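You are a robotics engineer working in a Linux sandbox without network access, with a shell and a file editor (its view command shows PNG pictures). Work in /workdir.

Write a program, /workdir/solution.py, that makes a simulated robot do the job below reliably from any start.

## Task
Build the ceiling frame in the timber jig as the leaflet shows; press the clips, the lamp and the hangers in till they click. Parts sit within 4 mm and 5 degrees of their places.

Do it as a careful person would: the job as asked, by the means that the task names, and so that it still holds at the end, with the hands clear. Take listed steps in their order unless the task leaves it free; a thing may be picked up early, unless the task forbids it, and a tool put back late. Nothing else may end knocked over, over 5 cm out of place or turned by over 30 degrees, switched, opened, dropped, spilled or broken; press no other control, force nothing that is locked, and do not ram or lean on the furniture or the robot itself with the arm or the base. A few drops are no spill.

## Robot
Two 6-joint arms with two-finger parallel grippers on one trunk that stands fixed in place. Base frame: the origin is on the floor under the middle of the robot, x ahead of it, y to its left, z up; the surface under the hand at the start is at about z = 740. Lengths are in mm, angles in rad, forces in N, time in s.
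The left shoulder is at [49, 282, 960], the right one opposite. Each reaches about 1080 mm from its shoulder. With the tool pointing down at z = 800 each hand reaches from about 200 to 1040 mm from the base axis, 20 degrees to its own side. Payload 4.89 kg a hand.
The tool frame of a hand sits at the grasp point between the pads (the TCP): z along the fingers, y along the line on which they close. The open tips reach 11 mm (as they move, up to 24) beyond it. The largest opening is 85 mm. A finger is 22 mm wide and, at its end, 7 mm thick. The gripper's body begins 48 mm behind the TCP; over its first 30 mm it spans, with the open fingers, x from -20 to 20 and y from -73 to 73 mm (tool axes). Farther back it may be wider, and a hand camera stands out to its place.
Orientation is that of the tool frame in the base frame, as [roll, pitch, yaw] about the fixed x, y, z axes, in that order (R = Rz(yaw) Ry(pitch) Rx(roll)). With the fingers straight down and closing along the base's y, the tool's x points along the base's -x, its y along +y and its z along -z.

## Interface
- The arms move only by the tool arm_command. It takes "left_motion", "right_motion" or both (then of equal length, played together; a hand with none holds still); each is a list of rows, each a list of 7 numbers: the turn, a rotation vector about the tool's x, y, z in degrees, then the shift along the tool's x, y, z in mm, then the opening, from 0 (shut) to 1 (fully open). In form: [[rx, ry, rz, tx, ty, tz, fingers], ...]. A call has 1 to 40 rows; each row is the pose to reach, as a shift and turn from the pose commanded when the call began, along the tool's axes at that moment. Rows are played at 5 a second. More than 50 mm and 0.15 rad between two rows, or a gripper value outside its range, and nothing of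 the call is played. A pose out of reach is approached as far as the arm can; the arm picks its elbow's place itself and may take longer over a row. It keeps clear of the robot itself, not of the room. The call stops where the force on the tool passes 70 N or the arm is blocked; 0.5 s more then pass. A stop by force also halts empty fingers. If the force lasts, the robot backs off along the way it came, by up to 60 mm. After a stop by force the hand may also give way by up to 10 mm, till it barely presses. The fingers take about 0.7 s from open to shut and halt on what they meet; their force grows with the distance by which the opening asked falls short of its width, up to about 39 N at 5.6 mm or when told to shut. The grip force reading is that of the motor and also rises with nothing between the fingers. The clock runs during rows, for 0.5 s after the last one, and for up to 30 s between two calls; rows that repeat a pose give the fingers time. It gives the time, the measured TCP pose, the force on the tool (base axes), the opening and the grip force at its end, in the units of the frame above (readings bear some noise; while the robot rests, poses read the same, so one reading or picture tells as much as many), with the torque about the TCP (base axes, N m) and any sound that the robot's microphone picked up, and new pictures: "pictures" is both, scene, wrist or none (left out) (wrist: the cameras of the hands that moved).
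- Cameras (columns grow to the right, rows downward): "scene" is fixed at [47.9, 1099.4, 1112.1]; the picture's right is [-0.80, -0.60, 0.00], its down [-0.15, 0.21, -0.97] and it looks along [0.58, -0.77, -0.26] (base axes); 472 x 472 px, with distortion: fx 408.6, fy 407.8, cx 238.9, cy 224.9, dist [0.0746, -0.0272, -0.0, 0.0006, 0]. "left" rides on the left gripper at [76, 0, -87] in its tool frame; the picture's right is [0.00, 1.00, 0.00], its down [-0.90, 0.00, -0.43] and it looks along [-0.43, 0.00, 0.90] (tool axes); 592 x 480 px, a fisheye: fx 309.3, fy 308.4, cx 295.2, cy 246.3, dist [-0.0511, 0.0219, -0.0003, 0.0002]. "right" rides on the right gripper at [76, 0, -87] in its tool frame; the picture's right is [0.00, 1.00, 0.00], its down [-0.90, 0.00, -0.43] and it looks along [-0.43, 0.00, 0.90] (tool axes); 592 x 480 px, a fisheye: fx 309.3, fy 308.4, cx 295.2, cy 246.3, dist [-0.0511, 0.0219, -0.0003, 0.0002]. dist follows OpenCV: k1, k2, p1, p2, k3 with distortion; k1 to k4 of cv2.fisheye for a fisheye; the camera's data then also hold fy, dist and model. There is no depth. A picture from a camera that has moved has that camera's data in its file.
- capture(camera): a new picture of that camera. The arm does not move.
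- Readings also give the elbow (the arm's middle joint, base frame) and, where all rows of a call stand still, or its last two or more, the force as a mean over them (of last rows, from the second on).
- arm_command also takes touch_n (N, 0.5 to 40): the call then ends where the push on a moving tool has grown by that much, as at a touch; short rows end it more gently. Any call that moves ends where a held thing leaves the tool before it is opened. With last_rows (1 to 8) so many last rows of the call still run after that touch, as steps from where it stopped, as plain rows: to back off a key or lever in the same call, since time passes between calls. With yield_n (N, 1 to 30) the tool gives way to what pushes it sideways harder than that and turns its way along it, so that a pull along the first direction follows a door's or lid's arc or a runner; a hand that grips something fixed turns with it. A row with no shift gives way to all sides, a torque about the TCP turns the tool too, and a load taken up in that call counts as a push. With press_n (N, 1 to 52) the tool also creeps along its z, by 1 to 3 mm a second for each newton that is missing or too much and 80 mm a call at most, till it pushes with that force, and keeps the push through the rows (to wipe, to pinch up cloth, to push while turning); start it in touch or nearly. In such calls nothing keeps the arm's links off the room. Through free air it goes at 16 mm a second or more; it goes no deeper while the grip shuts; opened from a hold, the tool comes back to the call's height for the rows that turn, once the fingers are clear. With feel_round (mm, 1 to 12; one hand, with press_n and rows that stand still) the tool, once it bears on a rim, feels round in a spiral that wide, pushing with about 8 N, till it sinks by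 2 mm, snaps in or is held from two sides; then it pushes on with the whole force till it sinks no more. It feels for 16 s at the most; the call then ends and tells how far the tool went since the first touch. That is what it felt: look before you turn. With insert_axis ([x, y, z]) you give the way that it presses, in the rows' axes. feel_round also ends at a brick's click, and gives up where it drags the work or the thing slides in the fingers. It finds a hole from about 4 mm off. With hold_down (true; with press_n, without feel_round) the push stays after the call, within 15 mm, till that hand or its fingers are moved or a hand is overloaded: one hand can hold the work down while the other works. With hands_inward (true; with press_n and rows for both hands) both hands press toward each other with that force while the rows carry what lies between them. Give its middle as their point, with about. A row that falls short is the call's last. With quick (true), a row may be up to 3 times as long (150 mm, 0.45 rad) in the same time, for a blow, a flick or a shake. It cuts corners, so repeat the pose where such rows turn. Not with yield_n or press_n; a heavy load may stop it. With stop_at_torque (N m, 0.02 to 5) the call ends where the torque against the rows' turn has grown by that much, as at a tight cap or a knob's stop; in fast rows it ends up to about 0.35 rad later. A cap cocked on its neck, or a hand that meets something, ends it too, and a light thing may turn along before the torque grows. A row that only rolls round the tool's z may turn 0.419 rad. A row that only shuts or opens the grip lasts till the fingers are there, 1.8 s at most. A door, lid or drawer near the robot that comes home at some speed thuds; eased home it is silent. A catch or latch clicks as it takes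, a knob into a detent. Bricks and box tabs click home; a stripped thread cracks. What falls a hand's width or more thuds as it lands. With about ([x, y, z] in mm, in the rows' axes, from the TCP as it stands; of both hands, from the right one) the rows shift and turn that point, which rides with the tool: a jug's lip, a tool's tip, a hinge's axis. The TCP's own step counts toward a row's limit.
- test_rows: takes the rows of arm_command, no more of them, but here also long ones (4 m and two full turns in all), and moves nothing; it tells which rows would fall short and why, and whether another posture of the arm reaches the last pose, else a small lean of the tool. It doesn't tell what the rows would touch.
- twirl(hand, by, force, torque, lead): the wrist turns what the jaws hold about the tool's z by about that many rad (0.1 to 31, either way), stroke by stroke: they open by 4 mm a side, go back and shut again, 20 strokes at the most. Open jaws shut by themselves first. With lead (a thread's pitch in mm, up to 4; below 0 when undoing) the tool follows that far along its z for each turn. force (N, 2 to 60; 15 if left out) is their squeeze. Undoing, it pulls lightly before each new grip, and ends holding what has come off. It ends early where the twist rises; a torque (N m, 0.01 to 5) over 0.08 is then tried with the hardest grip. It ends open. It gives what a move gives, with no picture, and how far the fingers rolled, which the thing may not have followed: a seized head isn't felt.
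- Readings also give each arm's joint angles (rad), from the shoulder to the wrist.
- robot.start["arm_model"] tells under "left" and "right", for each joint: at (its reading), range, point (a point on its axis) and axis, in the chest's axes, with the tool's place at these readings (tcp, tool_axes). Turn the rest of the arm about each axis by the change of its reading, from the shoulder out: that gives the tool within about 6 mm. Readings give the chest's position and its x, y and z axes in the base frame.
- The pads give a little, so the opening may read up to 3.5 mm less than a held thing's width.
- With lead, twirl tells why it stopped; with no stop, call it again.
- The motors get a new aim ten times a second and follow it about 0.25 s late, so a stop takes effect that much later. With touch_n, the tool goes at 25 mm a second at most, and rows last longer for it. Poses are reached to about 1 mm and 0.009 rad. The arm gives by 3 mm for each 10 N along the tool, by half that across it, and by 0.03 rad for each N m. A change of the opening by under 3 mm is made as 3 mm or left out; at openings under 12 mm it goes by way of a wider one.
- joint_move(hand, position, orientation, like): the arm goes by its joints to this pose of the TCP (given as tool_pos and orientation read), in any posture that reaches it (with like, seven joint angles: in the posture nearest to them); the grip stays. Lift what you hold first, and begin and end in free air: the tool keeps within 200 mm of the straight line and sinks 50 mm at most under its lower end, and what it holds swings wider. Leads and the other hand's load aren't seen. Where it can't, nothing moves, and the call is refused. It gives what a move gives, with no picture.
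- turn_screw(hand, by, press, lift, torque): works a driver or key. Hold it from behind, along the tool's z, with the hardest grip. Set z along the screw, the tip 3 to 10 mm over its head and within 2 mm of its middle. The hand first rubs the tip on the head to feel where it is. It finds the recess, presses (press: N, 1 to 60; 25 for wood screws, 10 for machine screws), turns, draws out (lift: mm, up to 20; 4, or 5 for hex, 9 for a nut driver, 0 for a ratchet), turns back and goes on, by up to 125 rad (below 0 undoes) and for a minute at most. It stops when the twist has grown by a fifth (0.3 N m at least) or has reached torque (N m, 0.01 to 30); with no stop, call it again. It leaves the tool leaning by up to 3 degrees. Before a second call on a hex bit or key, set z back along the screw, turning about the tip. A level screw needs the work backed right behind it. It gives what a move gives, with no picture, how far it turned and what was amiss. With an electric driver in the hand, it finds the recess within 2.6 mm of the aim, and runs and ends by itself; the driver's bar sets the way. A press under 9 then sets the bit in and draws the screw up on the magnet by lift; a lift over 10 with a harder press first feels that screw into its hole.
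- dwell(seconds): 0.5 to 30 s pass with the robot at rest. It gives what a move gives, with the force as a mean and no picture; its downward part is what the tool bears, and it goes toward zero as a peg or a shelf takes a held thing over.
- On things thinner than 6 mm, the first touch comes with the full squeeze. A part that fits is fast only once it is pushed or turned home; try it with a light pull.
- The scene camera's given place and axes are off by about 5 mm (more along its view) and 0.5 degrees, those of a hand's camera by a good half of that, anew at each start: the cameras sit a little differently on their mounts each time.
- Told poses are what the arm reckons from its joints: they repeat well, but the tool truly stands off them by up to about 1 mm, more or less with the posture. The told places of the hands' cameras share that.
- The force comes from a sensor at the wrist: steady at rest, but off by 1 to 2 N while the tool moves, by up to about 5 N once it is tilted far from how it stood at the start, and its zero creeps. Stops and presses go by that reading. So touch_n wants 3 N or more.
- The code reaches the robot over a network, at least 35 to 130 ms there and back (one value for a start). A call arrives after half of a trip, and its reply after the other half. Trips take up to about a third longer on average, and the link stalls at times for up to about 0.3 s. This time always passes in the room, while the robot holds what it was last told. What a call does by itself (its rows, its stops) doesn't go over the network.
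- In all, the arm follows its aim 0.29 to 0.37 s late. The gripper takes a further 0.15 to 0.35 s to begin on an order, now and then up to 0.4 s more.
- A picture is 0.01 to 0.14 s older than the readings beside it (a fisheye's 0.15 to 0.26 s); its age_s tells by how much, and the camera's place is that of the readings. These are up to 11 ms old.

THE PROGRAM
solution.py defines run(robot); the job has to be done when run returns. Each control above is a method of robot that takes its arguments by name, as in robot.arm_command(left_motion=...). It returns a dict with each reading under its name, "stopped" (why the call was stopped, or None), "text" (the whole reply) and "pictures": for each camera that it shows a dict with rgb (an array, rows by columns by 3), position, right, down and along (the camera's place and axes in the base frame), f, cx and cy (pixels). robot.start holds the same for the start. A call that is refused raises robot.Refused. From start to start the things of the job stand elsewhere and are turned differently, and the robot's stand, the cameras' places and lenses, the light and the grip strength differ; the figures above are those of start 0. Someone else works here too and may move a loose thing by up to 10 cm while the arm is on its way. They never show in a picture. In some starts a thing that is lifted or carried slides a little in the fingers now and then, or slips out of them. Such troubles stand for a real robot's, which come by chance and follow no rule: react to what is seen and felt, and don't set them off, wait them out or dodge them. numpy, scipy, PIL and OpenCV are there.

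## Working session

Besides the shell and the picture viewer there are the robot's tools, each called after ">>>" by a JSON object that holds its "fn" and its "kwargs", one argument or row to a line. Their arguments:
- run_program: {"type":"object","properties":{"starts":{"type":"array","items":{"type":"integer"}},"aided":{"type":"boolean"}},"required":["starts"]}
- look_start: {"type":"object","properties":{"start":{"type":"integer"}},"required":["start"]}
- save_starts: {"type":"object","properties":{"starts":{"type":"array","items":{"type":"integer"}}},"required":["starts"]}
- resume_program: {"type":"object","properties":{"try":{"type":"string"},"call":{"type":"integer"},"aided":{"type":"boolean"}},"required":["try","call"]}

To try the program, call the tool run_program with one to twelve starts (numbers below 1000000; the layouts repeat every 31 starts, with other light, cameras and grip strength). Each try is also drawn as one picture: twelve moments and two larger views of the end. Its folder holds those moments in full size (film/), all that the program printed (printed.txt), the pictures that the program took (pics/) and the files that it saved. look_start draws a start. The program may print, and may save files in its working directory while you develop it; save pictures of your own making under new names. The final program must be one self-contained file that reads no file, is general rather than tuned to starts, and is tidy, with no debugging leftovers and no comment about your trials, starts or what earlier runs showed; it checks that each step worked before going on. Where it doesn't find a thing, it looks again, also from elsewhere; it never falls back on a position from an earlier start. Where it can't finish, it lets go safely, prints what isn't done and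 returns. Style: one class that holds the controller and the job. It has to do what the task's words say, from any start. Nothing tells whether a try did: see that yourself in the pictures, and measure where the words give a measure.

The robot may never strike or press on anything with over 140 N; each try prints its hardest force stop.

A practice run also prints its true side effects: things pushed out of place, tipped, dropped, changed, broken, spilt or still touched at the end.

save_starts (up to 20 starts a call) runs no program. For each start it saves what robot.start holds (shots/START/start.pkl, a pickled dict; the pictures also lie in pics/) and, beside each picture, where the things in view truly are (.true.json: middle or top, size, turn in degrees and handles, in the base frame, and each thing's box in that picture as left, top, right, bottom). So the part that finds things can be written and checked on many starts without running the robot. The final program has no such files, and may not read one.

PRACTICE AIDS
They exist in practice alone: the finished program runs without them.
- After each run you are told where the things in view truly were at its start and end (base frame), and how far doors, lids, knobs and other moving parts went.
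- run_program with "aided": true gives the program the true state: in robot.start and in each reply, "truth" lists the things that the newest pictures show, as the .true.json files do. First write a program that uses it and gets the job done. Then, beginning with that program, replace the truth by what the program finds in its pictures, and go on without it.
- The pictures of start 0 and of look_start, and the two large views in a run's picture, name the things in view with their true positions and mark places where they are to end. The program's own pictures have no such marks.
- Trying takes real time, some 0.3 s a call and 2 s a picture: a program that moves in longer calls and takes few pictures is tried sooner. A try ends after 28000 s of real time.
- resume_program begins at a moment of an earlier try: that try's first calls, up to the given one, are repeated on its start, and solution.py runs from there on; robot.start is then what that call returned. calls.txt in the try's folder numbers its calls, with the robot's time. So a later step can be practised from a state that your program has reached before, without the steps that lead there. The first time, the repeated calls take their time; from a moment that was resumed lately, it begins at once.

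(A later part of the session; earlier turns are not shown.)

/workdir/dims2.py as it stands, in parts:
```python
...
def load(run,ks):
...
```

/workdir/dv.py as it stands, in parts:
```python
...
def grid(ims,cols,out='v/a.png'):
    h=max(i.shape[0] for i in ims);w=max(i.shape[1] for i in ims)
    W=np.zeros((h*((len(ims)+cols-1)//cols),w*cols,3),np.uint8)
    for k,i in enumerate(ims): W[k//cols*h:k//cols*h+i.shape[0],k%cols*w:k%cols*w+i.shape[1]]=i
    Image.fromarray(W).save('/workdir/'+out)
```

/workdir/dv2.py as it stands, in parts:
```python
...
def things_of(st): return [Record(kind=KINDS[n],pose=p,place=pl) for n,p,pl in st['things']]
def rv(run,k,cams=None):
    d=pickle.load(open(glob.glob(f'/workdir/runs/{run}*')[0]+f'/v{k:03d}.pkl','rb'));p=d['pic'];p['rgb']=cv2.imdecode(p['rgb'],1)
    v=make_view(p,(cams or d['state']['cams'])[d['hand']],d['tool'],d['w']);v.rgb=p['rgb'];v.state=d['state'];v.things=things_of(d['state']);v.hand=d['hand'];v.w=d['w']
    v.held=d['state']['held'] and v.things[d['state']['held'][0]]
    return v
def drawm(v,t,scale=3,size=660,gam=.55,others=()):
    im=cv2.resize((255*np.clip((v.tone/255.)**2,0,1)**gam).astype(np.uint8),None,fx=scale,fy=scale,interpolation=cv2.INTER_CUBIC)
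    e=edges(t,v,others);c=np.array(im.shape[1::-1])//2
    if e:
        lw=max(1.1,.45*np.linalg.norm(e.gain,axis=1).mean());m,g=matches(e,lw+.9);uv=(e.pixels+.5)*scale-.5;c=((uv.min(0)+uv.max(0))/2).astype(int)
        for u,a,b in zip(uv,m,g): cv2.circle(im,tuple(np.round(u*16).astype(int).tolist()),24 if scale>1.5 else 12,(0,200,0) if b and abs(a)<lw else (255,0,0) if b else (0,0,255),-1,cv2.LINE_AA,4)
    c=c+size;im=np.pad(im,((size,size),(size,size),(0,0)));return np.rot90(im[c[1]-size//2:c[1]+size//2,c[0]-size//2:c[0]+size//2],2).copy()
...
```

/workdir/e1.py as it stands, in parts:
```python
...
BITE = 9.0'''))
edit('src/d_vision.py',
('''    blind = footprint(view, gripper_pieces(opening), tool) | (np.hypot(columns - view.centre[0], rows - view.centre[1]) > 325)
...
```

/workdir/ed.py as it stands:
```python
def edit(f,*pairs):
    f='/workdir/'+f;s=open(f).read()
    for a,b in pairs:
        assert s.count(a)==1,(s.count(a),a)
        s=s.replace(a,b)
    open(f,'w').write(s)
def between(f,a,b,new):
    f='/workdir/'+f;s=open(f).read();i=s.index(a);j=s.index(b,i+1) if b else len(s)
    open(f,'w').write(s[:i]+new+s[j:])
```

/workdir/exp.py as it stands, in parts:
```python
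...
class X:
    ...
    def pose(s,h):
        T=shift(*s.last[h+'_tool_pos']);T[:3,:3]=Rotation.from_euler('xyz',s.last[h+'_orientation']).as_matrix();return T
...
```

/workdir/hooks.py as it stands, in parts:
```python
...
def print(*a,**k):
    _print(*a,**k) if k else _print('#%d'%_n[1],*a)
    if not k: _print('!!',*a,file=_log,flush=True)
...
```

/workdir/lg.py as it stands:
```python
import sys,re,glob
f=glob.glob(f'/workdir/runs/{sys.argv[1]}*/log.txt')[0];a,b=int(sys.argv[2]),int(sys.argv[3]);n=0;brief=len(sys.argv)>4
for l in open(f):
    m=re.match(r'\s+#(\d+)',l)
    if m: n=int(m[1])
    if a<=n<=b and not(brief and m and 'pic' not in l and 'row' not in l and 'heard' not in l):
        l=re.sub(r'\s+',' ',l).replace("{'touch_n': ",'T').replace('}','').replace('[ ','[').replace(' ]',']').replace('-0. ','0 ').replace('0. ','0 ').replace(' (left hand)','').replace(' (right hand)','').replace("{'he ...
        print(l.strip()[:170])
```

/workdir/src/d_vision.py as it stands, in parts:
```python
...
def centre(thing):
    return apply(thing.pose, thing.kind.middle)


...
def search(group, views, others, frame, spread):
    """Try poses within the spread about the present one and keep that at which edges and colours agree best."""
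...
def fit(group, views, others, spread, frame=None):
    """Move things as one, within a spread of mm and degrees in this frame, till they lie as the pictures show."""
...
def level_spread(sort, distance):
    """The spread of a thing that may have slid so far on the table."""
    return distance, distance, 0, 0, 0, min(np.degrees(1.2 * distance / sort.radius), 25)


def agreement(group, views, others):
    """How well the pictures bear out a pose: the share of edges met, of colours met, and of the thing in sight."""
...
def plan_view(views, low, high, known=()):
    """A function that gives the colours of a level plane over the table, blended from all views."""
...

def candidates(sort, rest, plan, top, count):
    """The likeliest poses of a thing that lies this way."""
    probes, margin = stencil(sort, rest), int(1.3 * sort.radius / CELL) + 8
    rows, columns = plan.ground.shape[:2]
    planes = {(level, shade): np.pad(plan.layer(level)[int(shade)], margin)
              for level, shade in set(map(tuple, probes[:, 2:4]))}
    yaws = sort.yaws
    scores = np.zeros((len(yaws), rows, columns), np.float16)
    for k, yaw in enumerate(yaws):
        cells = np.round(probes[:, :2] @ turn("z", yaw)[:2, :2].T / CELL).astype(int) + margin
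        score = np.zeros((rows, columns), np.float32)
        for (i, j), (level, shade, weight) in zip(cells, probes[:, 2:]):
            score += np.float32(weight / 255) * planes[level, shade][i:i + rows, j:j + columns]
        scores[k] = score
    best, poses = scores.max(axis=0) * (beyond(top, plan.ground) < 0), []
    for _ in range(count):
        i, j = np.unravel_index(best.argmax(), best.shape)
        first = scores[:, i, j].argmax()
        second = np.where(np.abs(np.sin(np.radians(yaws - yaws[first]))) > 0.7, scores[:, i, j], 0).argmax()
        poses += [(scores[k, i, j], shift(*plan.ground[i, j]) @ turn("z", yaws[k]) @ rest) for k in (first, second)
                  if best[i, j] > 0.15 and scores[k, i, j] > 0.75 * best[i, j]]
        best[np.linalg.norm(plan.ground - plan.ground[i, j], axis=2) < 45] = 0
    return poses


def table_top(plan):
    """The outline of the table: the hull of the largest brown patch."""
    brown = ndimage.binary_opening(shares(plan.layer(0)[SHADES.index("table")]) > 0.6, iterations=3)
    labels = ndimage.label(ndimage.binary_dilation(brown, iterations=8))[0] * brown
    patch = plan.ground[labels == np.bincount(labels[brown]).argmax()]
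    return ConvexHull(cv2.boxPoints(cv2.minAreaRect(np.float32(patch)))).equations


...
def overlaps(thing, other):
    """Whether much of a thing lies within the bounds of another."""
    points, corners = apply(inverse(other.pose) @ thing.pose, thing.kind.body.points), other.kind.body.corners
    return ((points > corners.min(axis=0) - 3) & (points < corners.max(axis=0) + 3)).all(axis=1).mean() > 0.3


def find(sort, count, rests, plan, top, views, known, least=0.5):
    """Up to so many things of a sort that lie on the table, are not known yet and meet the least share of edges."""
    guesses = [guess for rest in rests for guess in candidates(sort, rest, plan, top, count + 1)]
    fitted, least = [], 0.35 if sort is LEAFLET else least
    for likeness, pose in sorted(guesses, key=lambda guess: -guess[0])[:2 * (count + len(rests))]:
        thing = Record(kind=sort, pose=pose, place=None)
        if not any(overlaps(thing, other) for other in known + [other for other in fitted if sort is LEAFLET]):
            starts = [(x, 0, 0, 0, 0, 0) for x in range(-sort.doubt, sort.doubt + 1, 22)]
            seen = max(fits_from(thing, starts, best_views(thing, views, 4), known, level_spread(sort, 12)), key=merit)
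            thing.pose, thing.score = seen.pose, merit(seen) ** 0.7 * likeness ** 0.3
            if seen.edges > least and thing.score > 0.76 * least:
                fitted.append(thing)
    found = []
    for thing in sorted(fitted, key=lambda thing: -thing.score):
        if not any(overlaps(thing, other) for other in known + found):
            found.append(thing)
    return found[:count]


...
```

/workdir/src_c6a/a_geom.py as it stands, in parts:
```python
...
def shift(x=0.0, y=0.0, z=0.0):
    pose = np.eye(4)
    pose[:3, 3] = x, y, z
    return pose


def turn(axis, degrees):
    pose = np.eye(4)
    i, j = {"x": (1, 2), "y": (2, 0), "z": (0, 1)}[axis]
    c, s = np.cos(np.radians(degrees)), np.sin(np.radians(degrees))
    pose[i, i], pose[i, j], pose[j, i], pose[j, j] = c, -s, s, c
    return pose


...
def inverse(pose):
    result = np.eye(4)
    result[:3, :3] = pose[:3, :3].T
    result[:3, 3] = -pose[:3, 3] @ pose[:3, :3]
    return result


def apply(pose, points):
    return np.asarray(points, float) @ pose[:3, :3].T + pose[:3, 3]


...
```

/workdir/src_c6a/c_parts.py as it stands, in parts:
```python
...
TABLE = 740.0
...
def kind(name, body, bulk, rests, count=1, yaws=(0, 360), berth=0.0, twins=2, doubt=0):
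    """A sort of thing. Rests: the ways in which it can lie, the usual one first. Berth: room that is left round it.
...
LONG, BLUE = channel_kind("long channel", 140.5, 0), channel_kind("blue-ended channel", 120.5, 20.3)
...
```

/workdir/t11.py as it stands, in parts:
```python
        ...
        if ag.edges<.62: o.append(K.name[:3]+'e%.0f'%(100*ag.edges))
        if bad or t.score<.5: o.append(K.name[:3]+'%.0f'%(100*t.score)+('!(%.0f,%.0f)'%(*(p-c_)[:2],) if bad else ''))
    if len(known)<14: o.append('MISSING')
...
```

View /workdir/runs/016_start90/film.png

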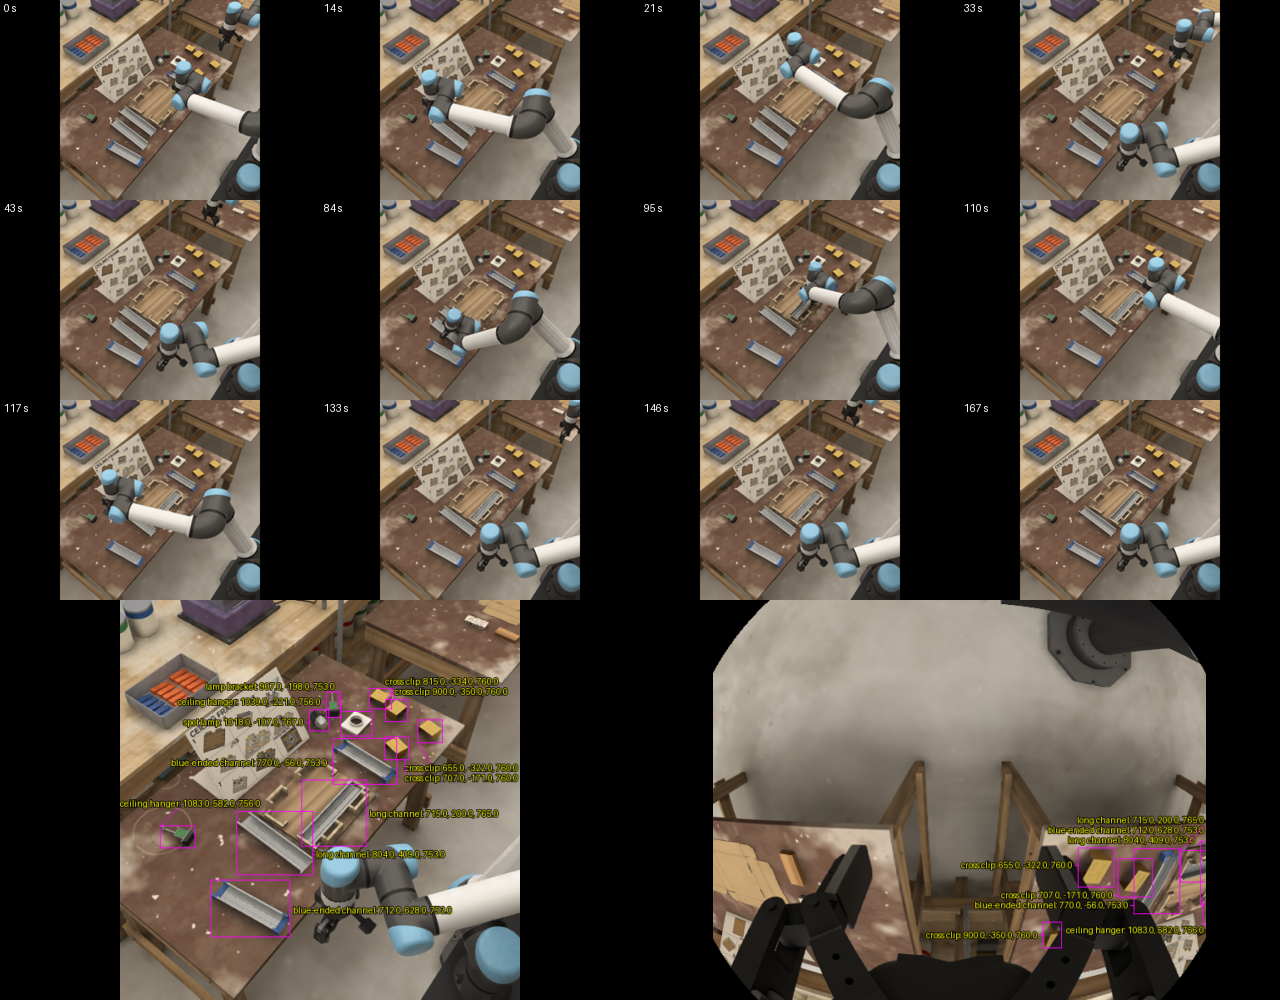

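```bash
cd /workdir && export OMP_NUM_THREADS=1 OPENBLAS_NUM_THREADS=1 && cat > t53.py <<'EOF'
from dv2 import *
a=sys.argv[1];V=[rv(a,k) for k in range(8)];st=pickle.load(open(sorted(glob.glob(f'runs/{a}/state*'))[0],'rb'));K=things_of(st)
for v in V: v.camera=st['cams'][v.hand]
for t in K:
    if t.kind is LONG: print(centre(t),t.pose[2,:3])
plan=plan_view(V,(250,-800),(1500,1000));top=table_top(plan)
for r in LONG.rests:
    print([ (round(float(l),2),*apply(p,LONG.middle)[:2].round().tolist(),round(np.degrees(np.arctan2(p[1,0],p[0,0])))) for l,p in candidates(LONG,r,plan,top,6)])
EOF
python t53.py 016_start90; python t53.py 014_start18
```

```text
[785.09 512.36 753.5 ] [-0. -0.  1.]
[805.62 409.05 753.5 ] [-0. -0. -1.]
[(0.72, 786.0, 512.0, 0), (0.64, 722.0, 636.0, 7), (0.6, 782.0, -56.0, 0), (0.58, 806.0, 412.0, 0), (0.55, 734.0, -60.0, 180), (0.55, 834.0, 512.0, 0)]
[(0.75, 786.0, 512.0, 0), (0.7, 802.0, 412.0, 0), (0.6, 734.0, 636.0, 7), (0.59, 790.0, -56.0, 0), (0.58, 686.0, 620.0, -173), (0.56, 734.0, -60.0, 180)]
[(0.48, 766.0, 532.0, 0), (0.45, 706.0, 608.0, -173), (0.4, 654.0, 600.0, -173), (0.4, 766.0, -40.0, 0), (0.4, 814.0, 532.0, 0), (0.37, 782.0, 440.0, 0)]
[768.68 222.23 753.5 ] [ 0. -0.  1.]
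[761.68 317.28 753.5 ] [ 0. -0.  1.]
[(0.69, 770.0, 224.0, 180), (0.68, 762.0, 320.0, 180), (0.6, 730.0, 484.0, 15), (0.49, 722.0, 220.0, 180), (0.49, 690.0, 460.0, -165), (0.48, 722.0, -212.0, -8)]
[(0.75, 762.0, 320.0, 180), (0.72, 770.0, 224.0, 180), (0.6, 730.0, 484.0, 15), (0.55, 722.0, 220.0, 180), (0.54, 714.0, 316.0, 180), (0.53, 734.0, -212.0, 0)]
[(0.48, 746.0, 204.0, 180), (0.43, 738.0, 292.0, 180), (0.42, 710.0, 492.0, 23), (0.38, 722.0, -200.0, 0), (0.37, 750.0, 516.0, 23), (0.36, 698.0, 204.0, 180)]
```

```bash
cd /workdir && export OMP_NUM_THREADS=1 OPENBLAS_NUM_THREADS=1 && python - <<'EOF'
from ed import *
edit('src/d_vision.py',
('''def candidates(sort, rest, plan, top, count):
    """The likeliest poses of a thing that lies this way."""
''','''def within(thing, points, margin):
    """Which points lie within the bounds of a thing."""
    local, corners = apply(inverse(thing.pose), points), thing.kind.body.corners
    return ((local > corners.min(axis=0) - margin) & (local < corners.max(axis=0) + margin)).all(axis=-1)


def candidates(sort, rest, plan, top, known, count):
    """The likeliest poses of a thing that lies this way, apart from the known things."""
'''),
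('''    for _ in range(count):
        i, j = np.unravel_index(best.argmax(), best.shape)
''','''    ground = np.dstack([plan.ground, np.full(best.shape, TABLE + 10)])
    for thing in known:
        best[within(thing, ground, 0)] = 0
    for _ in range(count):
        i, j = np.unravel_index(best.argmax(), best.shape)
'''),
('''        poses += [(scores[k, i, j], shift(*plan.ground[i, j]) @ turn("z", yaws[k]) @ rest) for k in (first, second)
                  if best[i, j] > 0.15 and scores[k, i, j] > 0.75 * best[i, j]]
        best[np.linalg.norm(plan.ground - plan.ground[i, j], axis=2) < 45] = 0
''','''        here = [(float(scores[k, i, j]), shift(*plan.ground[i, j]) @ turn("z", yaws[k]) @ rest) for k in (first, second)]
        poses += [guess for guess in here if best[i, j] > 0.15 and guess[0] > 0.75 * best[i, j]]
        best[np.linalg.norm(plan.ground - plan.ground[i, j], axis=2) < 45] = 0
        best[within(Record(kind=sort, pose=here[0][1]), ground, 0)] = 0
'''),
('''    points, corners = apply(inverse(other.pose) @ thing.pose, thing.kind.body.points), other.kind.body.corners
    return ((points > corners.min(axis=0) - 3) & (points < corners.max(axis=0) + 3)).all(axis=1).mean() > 0.3
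''','''    return within(other, apply(thing.pose, thing.kind.body.points), 3).mean() > 0.3
'''),
('candidates(sort, rest, plan, top, count + 1)','candidates(sort, rest, plan, top, known, count + 1)'),
)
edit('t11.py',("        if bad or t.score<.5:","        if not np.allclose(t.pose[2],K.rests[0][2],atol=.01): o.append(K.name[:3]+' ODD REST')\n        if bad or t.score<.5:"))
EOF
python t11.py 016_start90; python lg.py 016_start76 290 372 b
```

```text
016_start90 43s 1.2
#293 pic 72
HELD true [11.2 0.4 26.2] mine [10.5 0 25.1] tilt 90 90 yaw -44.0 8
#295 pic 73
HELD true [10.3 0 26.1] mine [10.5 0 25.1] tilt 1 0 yaw 149.0 -30
#297 t705 r 10 T4 [694.6 -85.9 822.6] F [1.7 0.3 4.9] w 5.6 row 7: touch
== ceiling hanger direct left cost 3.0 from [710 -90 799.9] to [785.2 275.4 792.3] tilt 0,0
#302 pic 74
fit ceilin [2. -0.3 0 0 0 0.2] e0.81 c0.14 sh1.00
!! ceiling hanger: the part is not where it was; looking again
#306 pic 75
fit jig [-1.3 0.1 0.3 0 0 0.1] e0.82 c0.68 sh0.21
#308 pic 76
fit jig [-0.2 -0.3 0.6 0 0 0.] e0.80 c0.60 sh0.87
#310 pic 77
fit jig [0.1 0.2 0.2 0 0 -0.] e0.83 c0.43 sh0.68
* askew (array([711.1, -90.4, 800.8]), array([-0., -0., 1.]), np.float64(0.8269232643371595), np.float64(0.591857834629357)) []
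relocated True [711.1 -90.4 800.8] [0 0 1.] true [([711.0, -90.0, 800.0], 0)]
== ceiling hanger direct left cost 3.1 from [711.1 -90.4 800.8] to [785.2 275.4 792.3] tilt 0,0
#312 pic 78
fit ceilin [-0.5 0.3 0.3 0.1 -0.2 0.1] e0.74 c0.13 sh1.00
!! ceiling hanger: the part is not where it was; looking again
#316 pic 79
fit jig [-1.4 0.4 0.3 0 0 0.1] e0.83 c0.69 sh0.21
#318 pic 80
fit jig [-0.1 -0.3 0.6 0 0 0.] e0.80 c0.61 sh0.87
#320 pic 81
fit jig [0 0.2 0.2 0 0 0.] e0.83 c0.42 sh0.68
* askew (array([711. , -90.3, 801.1]), array([0., 0., 1.]), np.float64(0.809966465015486), np.float64(0.5898297989541973)) []
relocated True [711. -90.3 801.1] [0 0 1.] true [([711.0, -90.0, 800.0], 0)]
== ceiling hanger direct left cost 3.1 from [711. -90.3 801.1] to [785.2 275.4 792.3] tilt 1,0
#322 pic 82
fit ceilin [0.5 -0.4 0.2 -0.2 0.2 -0.] e0.79 c0.15 sh1.00
!! ceiling hanger: the part is not where it was; looking again
#326 pic 83
fit jig [-1.4 0.2 0.3 0 0 0.1] e0.83 c0.69 sh0.20
#328 pic 84
fit jig [0 -0.2 0.7 0 0 0.] e0.80 c0.57 sh0.87
#330 pic 85
fit jig [-0.1 0.3 0.3 0 0 0.] e0.82 c0.42 sh0.68
* askew (array([711. , -90.4, 800.6]), array([0., 0., 1.]), np.float64(0.8067473667715229), np.float64(0.5816594052819156)) []
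relocated True [711. -90.4 800.6] [0 0 1.] true [([711.0, -90.0, 800.0], 0)]
== ceiling hanger direct left cost 3.1 from [711. -90.4 800.6] to [785.2 275.4 792.3] tilt 1,0
#332 pic 86
fit ceilin [0.6 -0.3 0.3 -0.1 0.2 0.3] e0.75 c0.21 sh1.00
!! ceiling hanger: the part is not where it was; looking again
#336 pic 87
fit jig [-1.4 0.1 0.3 0 0 0.1] e0.84 c0.70 sh0.21
#338 pic 88
fit jig [-0.1 -0.2 0.6 0 0 0.] e0.79 c0.57 sh0.87
#340 pic 89
fit jig [0.1 0.2 0.2 0 0 -0.] e0.83 c0.42 sh0.68
* askew (array([711.2, -90.5, 801.]), array([0., 0., 1.]), np.float64(0.819317011522113), np.float64(0.575787622312895)) []
relocated True [711.2 -90.5 801.] [0 0 1.] true [([711.0, -90.0, 800.0], 0)]
== ceiling hanger direct left cost 3.1 from [711.2 -90.5 801.] to [785.2 275.4 792.3] tilt 0,0
#342 pic 90
fit ceilin [0.4 -0.3 0.1 -0.2 0.1 -0.] e0.74 c0.17 sh1.00
!! ceiling hanger: the part is not where it was; looking again
#346 pic 91
fit jig [-1.4 0.2 0.3 0 0 0.1] e0.84 c0.71 sh0.20
#348 pic 92
fit jig [-0.2 -0.3 0.6 0 0 0.] e0.80 c0.58 sh0.87
#350 pic 93
fit jig [0.1 0.2 0.2 0 0 -0.] e0.83 c0.42 sh0.68
* askew (array([711.1, -90.7, 800.9]), array([0., 0., 1.]), np.float64(0.8052387188146392), np.float64(0.5846040815516949)) []
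relocated True [711.1 -90.7 800.9] [0 0 1.] true [([711.0, -90.0, 800.0], 0)]
== ceiling hanger direct left cost 3.5 from [711.1 -90.7 800.9] to [785.2 275.4 792.3] tilt 30,30
#352 pic 94
fit ceilin [0 0 0.3 -0.4 0.2 -0.1] e0.77 c0.27 sh1.00
#358 pic 95
inhand [-0.3 0 -0.7 0.2 0.1 -0.1] e0.91
HELD true [-11.5 0.6 -6.3] mine [-12.1 0.2 -7.4] tilt 0 0 yaw 150.0 -29
#360 pic 96
inhand [-0.7 0.4 -0.1 0.1 0 -0.] e0.92
HELD true [-11.7 0.6 -5.6] mine [-12.8 0.6 -7.5] tilt 1 0 yaw 179.0 0
fit jig [0.2 -0.1 1.6 0 0 -0.] e0.78 c0.66 sh0.87
#363 t983 l 8 T6 [778.1 275. 842.4] F [-0.2 2. 1.5] w 32.0 row 8: touch
* touch [0.1 0.3 1.6]
#364 t984 l 6 [778.1 274.8 841.] F [-3.5 3.1 17.5] w 32.0 'snap'
#369 pic 97
fit jig [0.1 -0.2 1.2 0 0 0.] e0.80 c0.61 sh0.94
fit ceilin [0.3 0.2 0 0 0 -0.2] e0.64 c0.65 sh1.00
* seated [0.3 0.2 0 0 0 -0.2] 0.64
```

```bash
cd /workdir && export OMP_NUM_THREADS=1 OPENBLAS_NUM_THREADS=1 && cat sh.py; python sh.py 016_start76 1.5 74 94; python lg.py 016_start76 35 50; python lg.py 016_start91 186 196;  python lg.py 016_start92 20 36
```

```text
from dv2 import *
run=sys.argv[1];ims=[]
for k in sys.argv[3:]:
    v=rv(run,int(k.rstrip('n')));im=draw(v,[] if k[-1]=='n' else [t for t in v.things if t.kind is not LEAFLET],float(sys.argv[2]),gam=.7);cv2.putText(im,k,(5,25),0,.8,(255,255,0),2);ims.append(im)
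grid(ims,min(len(ims),3 if float(sys.argv[2])<1.2 else 2))
#35 t114 r 15 [649.2 -550.3 1060.6] F [-0.2 0.3 0.9] w 85.2
#36 pic 14
#37 t117 r 10 [831.3 -250.7 1059.5] F [0.1 0.3 0.3] w 85.2
#38 pic 15
fit finger [0 0 -0.1 0 0 0.] e0.75 c0.82 sh1.00
fit finger [0 0 0 0 0 -0.] e0.76 c0.82 sh1.00
fit finger [0 0 0 0 0 -0.] e0.78 c0.69 sh1.00
fit finger [0 0 0 0 0 -0.] e0.78 c0.69 sh1.00
survey [('jig', 785, 200, 0.78), ('leaf', 1052, 198, 0.78), ('blue', 707, -15, 0.86), ('blue', 763, 702, 0.82), ('long', 758, 419, 0.83), ('long', 762, 510, 0.76), ('cros
== long channel direct left cost 4.5 from [761.8 510.2 753.5] to [715.2 200.3 752.] tilt 15,15
#39 t151 r 15 [399.6 -618.6 1058.7] F [0.7 0.6 0.8] w 85.2
#40 t154 l 12 [759. 508.6 821.8] F [0 1. 0.9] w 74.4
#41 pic 16
fit long c [0.2 14.4 0 0 0 0.] e0.60 c0.85 sh0.85
#42 t156 l 1 [757.8 524.1 813.5] F [-0.3 1.3 0.4] w 69.2
#43 t158 l 5 T6 [757.8 524.7 782.6] F [0.2 1.1 -0.1] w 69.2 row 5: touch
!! long channel: the fingers met something; looking again
#44 t159 l 1 [757.8 524.5 783.] F [0.3 1.2 0.] w 79.2
#45 t160 l 2 [758.2 524.8 837.3] F [0.5 1.3 -0.2] w 79.2
#46 t165 l 18 [753.4 572.3 922.7] F [0.2 1.6 -1.1] w 85.2
#47 pic 17
fit jig [-0.5 -0.2 0.1 0 0 -0.1] e0.78 c0.83 sh0.72
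#48 t169 l 18 [760.8 524.1 930.2] F [0.2 0.8 0.] w 85.2
#49 pic 18
fit jig [0.6 -0.6 0 0 0 0.1] e0.88 c0.87 sh0.62
#50 t174 l 17 [768.4 477.3 922.8] F [-0.5 0.5 1.] w 85.2
#186 t358 r 1 [850.3 124.8 802.] F [0.3 -0.9 -0.6] w 76.3
#187 t359 r 2 [850.2 124.6 857.7] F [0.9 -0.7 -1.1] w 76.3
#188 t360 r 2 [850.1 124.6 857.3] F [1.2 -1. -0.5] w 76.3
#189 pic 43
fit jig [0.3 2. 0.4 0.1 0 0.1] e0.69 c0.52 sh0.73
fit cross [-0.2 0.1 0 0 0 -0.] e0.89 c0.73 sh0.70
* seated [-0.2 0.1 0 0 0 -0.] 0.89
== lamp bracket direct right cost 3.7 from [902. -158.4 752.8] to [784. 198.1 769.8] tilt 15,15
#190 t366 r 25 [902.1 -160.9 834.] F [-0.3 -0.5 -1.3] w 79.1
#191 pic 44
fit lamp b [2.5 -0.8 0 0 0 0.1] e0.75 c0.74 sh1.00
#192 t367 r 1 [901.7 -158.9 823.1] F [0.6 -0.6 -1.1] w 79.1
#193 t370 r 5 T6 [902.9 -157.8 778.6] F [-0.1 -1. -0.5] w 79.1
#194 t372 r 1 [902.9 -158.3 778.5] F [0.1 -0.4 -0.3] w 0.0
!! lamp bracket: the grasp missed; looking again
#195 t373 r 1 [902.9 -158.3 778.5] F [-0.4 -0.7 -0.4] w 10.1
#196 t374 r 2 [902.9 -158.3 833.6] F [-0.2 -0.9 -0.9] w 10.1
#20 pic 7
fit finger [0.9 -2. 3.1 0 0 -0.] e0.71 c0.82 sh1.00
fit finger [0 -0.1 0.1 0 0 -0.] e0.75 c0.81 sh1.00
fit finger [2.8 1.2 0.9 0 0 -0.] e0.75 c0.76 sh1.00
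fit finger [0 0 0 0 0 -0.] e0.75 c0.76 sh1.00
survey [('jig', 685, 51, 0.81), ('leaf', 978, 146, 0.73), ('blue', 614, -183, 0.78), ('blue', 945, 512, 0.74), ('long', 727, 508, 0.81), ('long', 677, 266, 0.79), ('cros'
== long channel direct left cost 3.5 from [726.9 508.4 753.5] to [754.6 50.8 752.] tilt 15,15
#21 t76 r 13 [401. -620.8 1058.3] F [0.3 0.8 0.2] w 85.2
#22 t82 l 28 [727. 504.3 823.5] F [0.1 0.2 -1.1] w 85.2
#23 pic 8
fit long c [-1.9 -0.4 0 0 0 -0.1] e0.99 c0.96 sh0.87
#24 t83 l 1 [726. 507.4 812.7] F [0.8 0.5 -1.6] w 85.2
#25 t86 l 5 T6 [727.4 507.5 768.1] F [0.9 1. -0.7] w 85.2
#26 t88 l 1 [727.3 507.5 768.5] F [0.4 0.2 0.] w 5.6
!! long channel: the grasp missed; looking again
#27 t89 l 1 [727.3 507.4 768.3] F [0.7 0.8 1.3] w 16.0
#28 t90 l 2 [727.1 507.3 822.3] F [0.1 0.5 -1.6] w 16.0
#29 t98 l 34 [720 558.6 923.3] F [-0.3 -1.5 0.8] w 85.2
#30 pic 9
fit jig [-0.2 -0.2 0 0 0 -0.1] e0.83 c0.84 sh0.49
#31 t103 l 18 [726.1 509.8 929.6] F [-0.2 0.1 0.2] w 85.2
#32 pic 10
fit jig [0.6 -0.1 0.2 0 0 0.1] e0.86 c0.84 sh0.31
#33 t107 l 17 [732.6 462.4 922.3] F [0.7 -0.1 -1.7] w 85.2
#34 pic 11
fit jig [0 0 0 0 0 0.] e0.00 c0.00 sh0.00
* askew (array([741.6, 580.6, 754.3]), array([0., -0., 1.]), np.float64(0.8235403097732751), np.float64(0.7493717471020142)) [np.float64(0.7378461315463377)]
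relocated True [742.2 579.3 753.5] [0 0 1.] true [([743.0, 579.0, 753.0], 0)]
== long channel direct left cost 3.5 from [742.2 579.3 753.5] to [754.6 50.8 752.] tilt 15,15
#35 t145 l 34 [741.7 581.7 823.4] F [0.3 -0.9 0.4] w 85.2
#36 pic 12
fit long c [2.6 -0.8 0 0 0 0.] e0.99 c0.98 sh0.87
```

View /workdir/v/a.png

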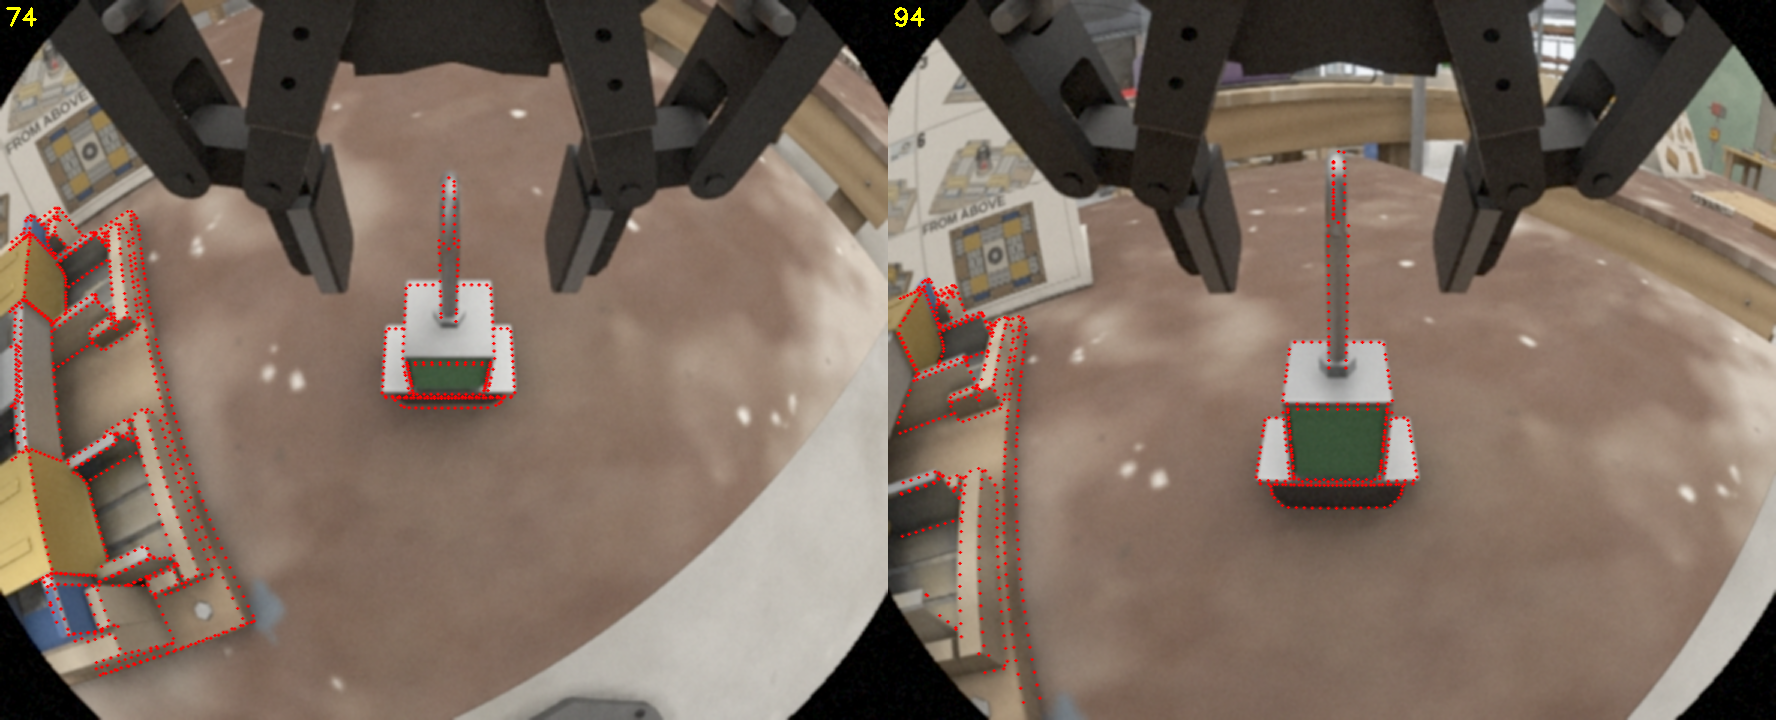

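```bash
cd /workdir && cat > t54.py <<'EOF'
import glob,re,sys,collections
R=collections.defaultdict(list)
for f in [f for a in sys.argv[1:] for f in glob.glob(f'runs/{a}*/log.txt')]:
    L=open(f).read().split('\n');on=False
    for i,l in enumerate(L):
        if l.startswith('=='): on=True
        elif on and l.strip().startswith('fit') and 'finger' not in l:
            on=False;m=re.search(r'fit (.{6}).*\[(.*)\] e([\d.]+) c([\d.]+)',l)
            if not m: continue
            nxt=[x for x in L[i+1:i+8] if x.startswith('!!')]
            d=[float(x) for x in m[2].split()]
            R[m[1]].append((float(m[3]),float(m[4]),round((d[0]**2+d[1]**2)**.5),f.split('/')[1][1:].replace('_start',':'),nxt[0].split(': ')[1][4:22] if nxt else ''))
for k,v in R.items():
    v.sort();print(k,len(v),'median',v[len(v)//2][:2]);print('   ',*v[:7]);print('    far',[x for x in v if x[2]>5])
EOF
python t54.py 014 015 016
```

```text
long c 33 median (0.96, 0.98)
    (0.6, 0.85, 14, '16:76', 'fingers met someth') (0.7, 0.88, 17, '14:18', '') (0.84, 1.01, 4, '16:65', '') (0.86, 0.87, 2, '16:83', '') (0.87, 0.99, 0, '15:25', '') (0.87, 1.01, 3, '16:65', '') (0.88, 1.0, 0, '15:25', '')
    far [(0.6, 0.85, 14, '16:76', 'fingers met someth'), (0.7, 0.88, 17, '14:18', '')]
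blue-e 28 median (0.96, 0.99)
    (0.86, 0.94, 1, '16:65', '') (0.87, 0.97, 1, '14:13', '') (0.87, 0.98, 1, '16:65', '') (0.93, 0.98, 2, '14:15', '') (0.93, 0.99, 3, '16:92', '') (0.93, 1.01, 1, '14:14', '') (0.94, 0.98, 1, '14:15', '')
    far []
cross  56 median (0.95, 0.79)
    (0.0, 0.02, 0, '14:20', 'part is not where ') (0.8, 0.75, 4, '16:65', 'part slipped out o') (0.89, 0.55, 1, '14:15', '') (0.89, 0.72, 0, '14:20', '') (0.9, 0.62, 4, '16:91', '') (0.9, 0.77, 3, '16:91', '') (0.9, 0.79, 1, '14:18', '')
    far []
lamp b 14 median (0.82, 0.79)
    (0.73, 0.62, 1, '16:76', '') (0.73, 0.84, 1, '16:65', '') (0.75, 0.74, 3, '16:91', 'grasp missed; look') (0.75, 0.75, 2, '14:13', '') (0.76, 0.63, 1, '14:14', '') (0.76, 0.67, 1, '16:83', '') (0.82, 0.77, 2, '16:92', '')
    far []
spot l 16 median (0.61, 0.56)
    (0.49, 0.58, 2, '14:14', '') (0.56, 0.45, 14, '16:91', '') (0.57, 0.52, 2, '15:25', '') (0.57, 0.59, 1, '14:20', '') (0.59, 0.65, 1, '16:65', '') (0.6, 0.54, 2, '14:11', '') (0.6, 0.57, 1, '16:76', '')
    far [(0.56, 0.45, 14, '16:91', ''), (0.6, 0.57, 15, '16:83', ''), (0.67, 0.56, 14, '15:22', '')]
ceilin 39 median (0.86, 0.77)
    (0.58, 0.99, 7, '16:65', '') (0.59, 1.0, 9, '16:65', 'grasp missed; look') (0.68, 0.67, 4, '14:13', '') (0.74, 0.13, 1, '16:76', 'part is not where ') (0.74, 0.17, 0, '16:76', 'part is not where ') (0.74, 1.0, 1, '16:65', '') (0.75, 0.21, 1, '16:76', 'part is not where ')
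    far [(0.58, 0.99, 7, '16:65', ''), (0.59, 1.0, 9, '16:65', 'grasp missed; look')]
```

```bash
cd /workdir && export OMP_NUM_THREADS=1 OPENBLAS_NUM_THREADS=1 && for r in 016_start91 016_start83 015_start22; do echo $r; grep -A12 "== spot lamp" runs/$r/log.txt | grep -v "^  #[0-9]* t" | cut -c1-150 | head -7; done; python lg.py 016_start65 265 310 b
```

```text
016_start91
== spot lamp RELAY right cost 7.2 from [ 941.4 -269.8  766.6] to [619.9 -42.6 762.4] tilt 7,7
  #221 pic 52
     fit spot l [ 2.1 13.8  0.   0.   0.   4.3] e0.56 c0.45 sh1.00
  #226 pic 53
     inhand [-0.   1.1 -1.   0.   0.8 -0.2] e0.76
     HELD true [23.3 -1.  13.2] mine [21.3  1.  12. ] tilt 83 84 yaw -170.0 89
--
016_start83
== spot lamp direct right cost 5.5 from [ 805.5 -282.   766.6] to [735.3  49.7 760. ] tilt 38,45
  #207 pic 50
     fit spot l [ 2.1 14.6  0.   0.  -0.   3.6] e0.60 c0.57 sh1.00
  #212 pic 51
     inhand [ 0.4 -0.   0.2 -0.2  1.1  0.3] e0.64
     HELD true [16.8  0.7 31.3] mine [15.9  0.1 28.3] tilt 81 84 yaw -17.0 -120
015_start22
== spot lamp direct right cost 5.6 from [ 747.5 -327.8  766.6] to [784.9  -0.2 760. ] tilt 38,45
  #210 pic 52
     fit spot l [ 1.7 13.5  0.  -0.   0.   3.5] e0.67 c0.56 sh1.00
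  #215 pic 53
     inhand [ 0.4 -1.8 -0.2 -0.1  0.6  0.2] e0.73
     HELD true [16.7  0.4 28.8] mine [14.8 -1.7 27.8] tilt 83 83 yaw -50.0 -152
#265 t567 r 19 T6 [734.8 91.6 825.4] F [2.4 -0.4 2.1] w 43.9 row 19: touch
* touch [0.2 0.1 1.6]
#266 t568 r 6 [734.7 91.3 823.6] F [2.4 1.2 19.4] w 43.9 'snap'
#271 pic 63
fit jig [0.7 0.2 0.3 0 0 0.1] e0.68 c0.39 sh0.73
fit spot l [0.8 -0.5 0 0 0 -0.] e0.51 c0.82 sh0.81
* seated [0.8 -0.5 0 0 0 -0.] 0.51
== ceiling hanger direct left cost 5.5 from [740.2 630.8 756.] to [735.4 26.6 792.3] tilt 45,45
#274 pic 64
fit ceilin [6.7 -5.5 0 0 0 -1.8] e0.59 c1.00 sh1.00
!! ceiling hanger: the grasp missed; looking again
#281 pic 65
fit jig [0 0 -0.2 0 0 -0.] e0.81 c0.29 sh0.31
#283 pic 66
fit jig [0 0 0 0 0 0.] e0.96 c0.82 sh0.07
#285 pic 67
fit jig [0 0 0 0 0 0.] e0.00 c0.00 sh0.00
* askew (array([773.5, 614.6, 799.7]), array([0.4, -0.3, 0.9]), np.float64(0.2516341923191013), np.float64(0.2783302912725445)) [np.float64(0.5797373882014598)]
relocated True [741.8 629.9 756.] [-1. 0 -0.] true [([741.0, 628.0, 756.0], 90)]
== ceiling hanger direct left cost 5.5 from [741.8 629.9 756.] to [735.4 26.6 792.3] tilt 45,45
#287 pic 68
fit ceilin [7. 0.5 0 0 0 -0.4] e0.58 c0.99 sh1.00
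#292 pic 69
inhand [-2.2 -0.6 -2.3 -0.1 -0.5 -0.3] e0.62
HELD true [20.9 -0.9 -6.8] mine [16.1 -0.7 -5.3] tilt 90 90 yaw 74.0 -15
#295 pic 70
inhand [2. -0.7 2. -0.4 2.2 -0.4] e0.75
HELD true [20.1 0.5 -2.] mine [17.3 -1.7 -3.9] tilt 3 3 yaw 180.0 0
fit jig [-2.8 0.1 -0.3 0 0 0.1] e0.75 c0.75 sh0.82
#298 t660 l 8 T6 [723. 25.6 838.3] F [-0.3 -0.9 1.3] w 32.0 row 8: touch
* touch [0.4 0.4 1.2]
```

```bash
cd /workdir && export OMP_NUM_THREADS=1 OPENBLAS_NUM_THREADS=1 && python lg.py 016_start65 272 279; cat > t55.py <<'EOF'
from dv2 import *
# run k kind x y : fit as in take and show
ims=[]
for a in sys.argv[2:]:
    run,k,x,y=a.split(':');v=rv(run,int(k));t=min(v.things,key=lambda t:np.linalg.norm(centre(t)[:2]-(float(x),float(y))))
    print(centre(t),agreement([t],[v],v.things));ims.append(drawm(v,t,float(sys.argv[1]),600,.7,v.things))
    print(fit([t],[v],v.things,level_spread(t.kind,13)),centre(t));ims.append(drawm(v,t,float(sys.argv[1]),600,.7,v.things))
grid(ims,2)
EOF
python t55.py 2.2 016_start65:64:740:630 016_start65:68:740:630
```

```text
#272 t582 r 24 [401.4 -620 1062.6] F [0.6 1.1 -0.3] w 53.6
#273 t586 l 18 [754.1 634.8 820.8] F [-1.1 0 0.4] w 56.5
#274 pic 64
fit ceilin [6.7 -5.5 0 0 0 -1.8] e0.59 c1.00 sh1.00
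#275 t587 l 1 [762.5 636.2 811.8] F [-0.9 0 0.6] w 56.5
#276 t590 l 5 T6 [763.1 635.5 766.3] F [-0.7 -0.4 1.1] w 56.5
#277 t591 l 1 [762.9 635.7 766.6] F [-1.2 0.7 2.] w 55.4
!! ceiling hanger: the grasp missed; looking again
#278 t592 l 1 [763.4 634.9 766.4] F [-1.1 0.1 1.2] w 65.2
#279 t593 l 2 [762.8 635.7 821.3] F [-0.6 -0.2 0.2] w 65.2
[740.16 630.76 756.  ] namespace(edges=np.float64(0.31874726235902445), colours=np.float64(0.47598515620465426), share=np.float64(1.0), score=np.float64(0.3895111878544263), count=245)
namespace(edges=np.float64(0.5869800508929163), colours=np.float64(0.999760658349321), share=np.float64(1.0), score=np.float64(0.7660545425220191), count=255) [748.66 632.37 756.  ]
[741.81 629.87 756.  ] namespace(edges=np.float64(0.3680180864716833), colours=np.float64(0.5648902964938772), share=np.float64(1.0), score=np.float64(0.4559493897156772), count=259)
namespace(edges=np.float64(0.578478478997322), colours=np.float64(0.9868685100772823), share=np.float64(1.0), score=np.float64(0.7555674653397005), count=256) [748.75 630.87 756.  ]
```

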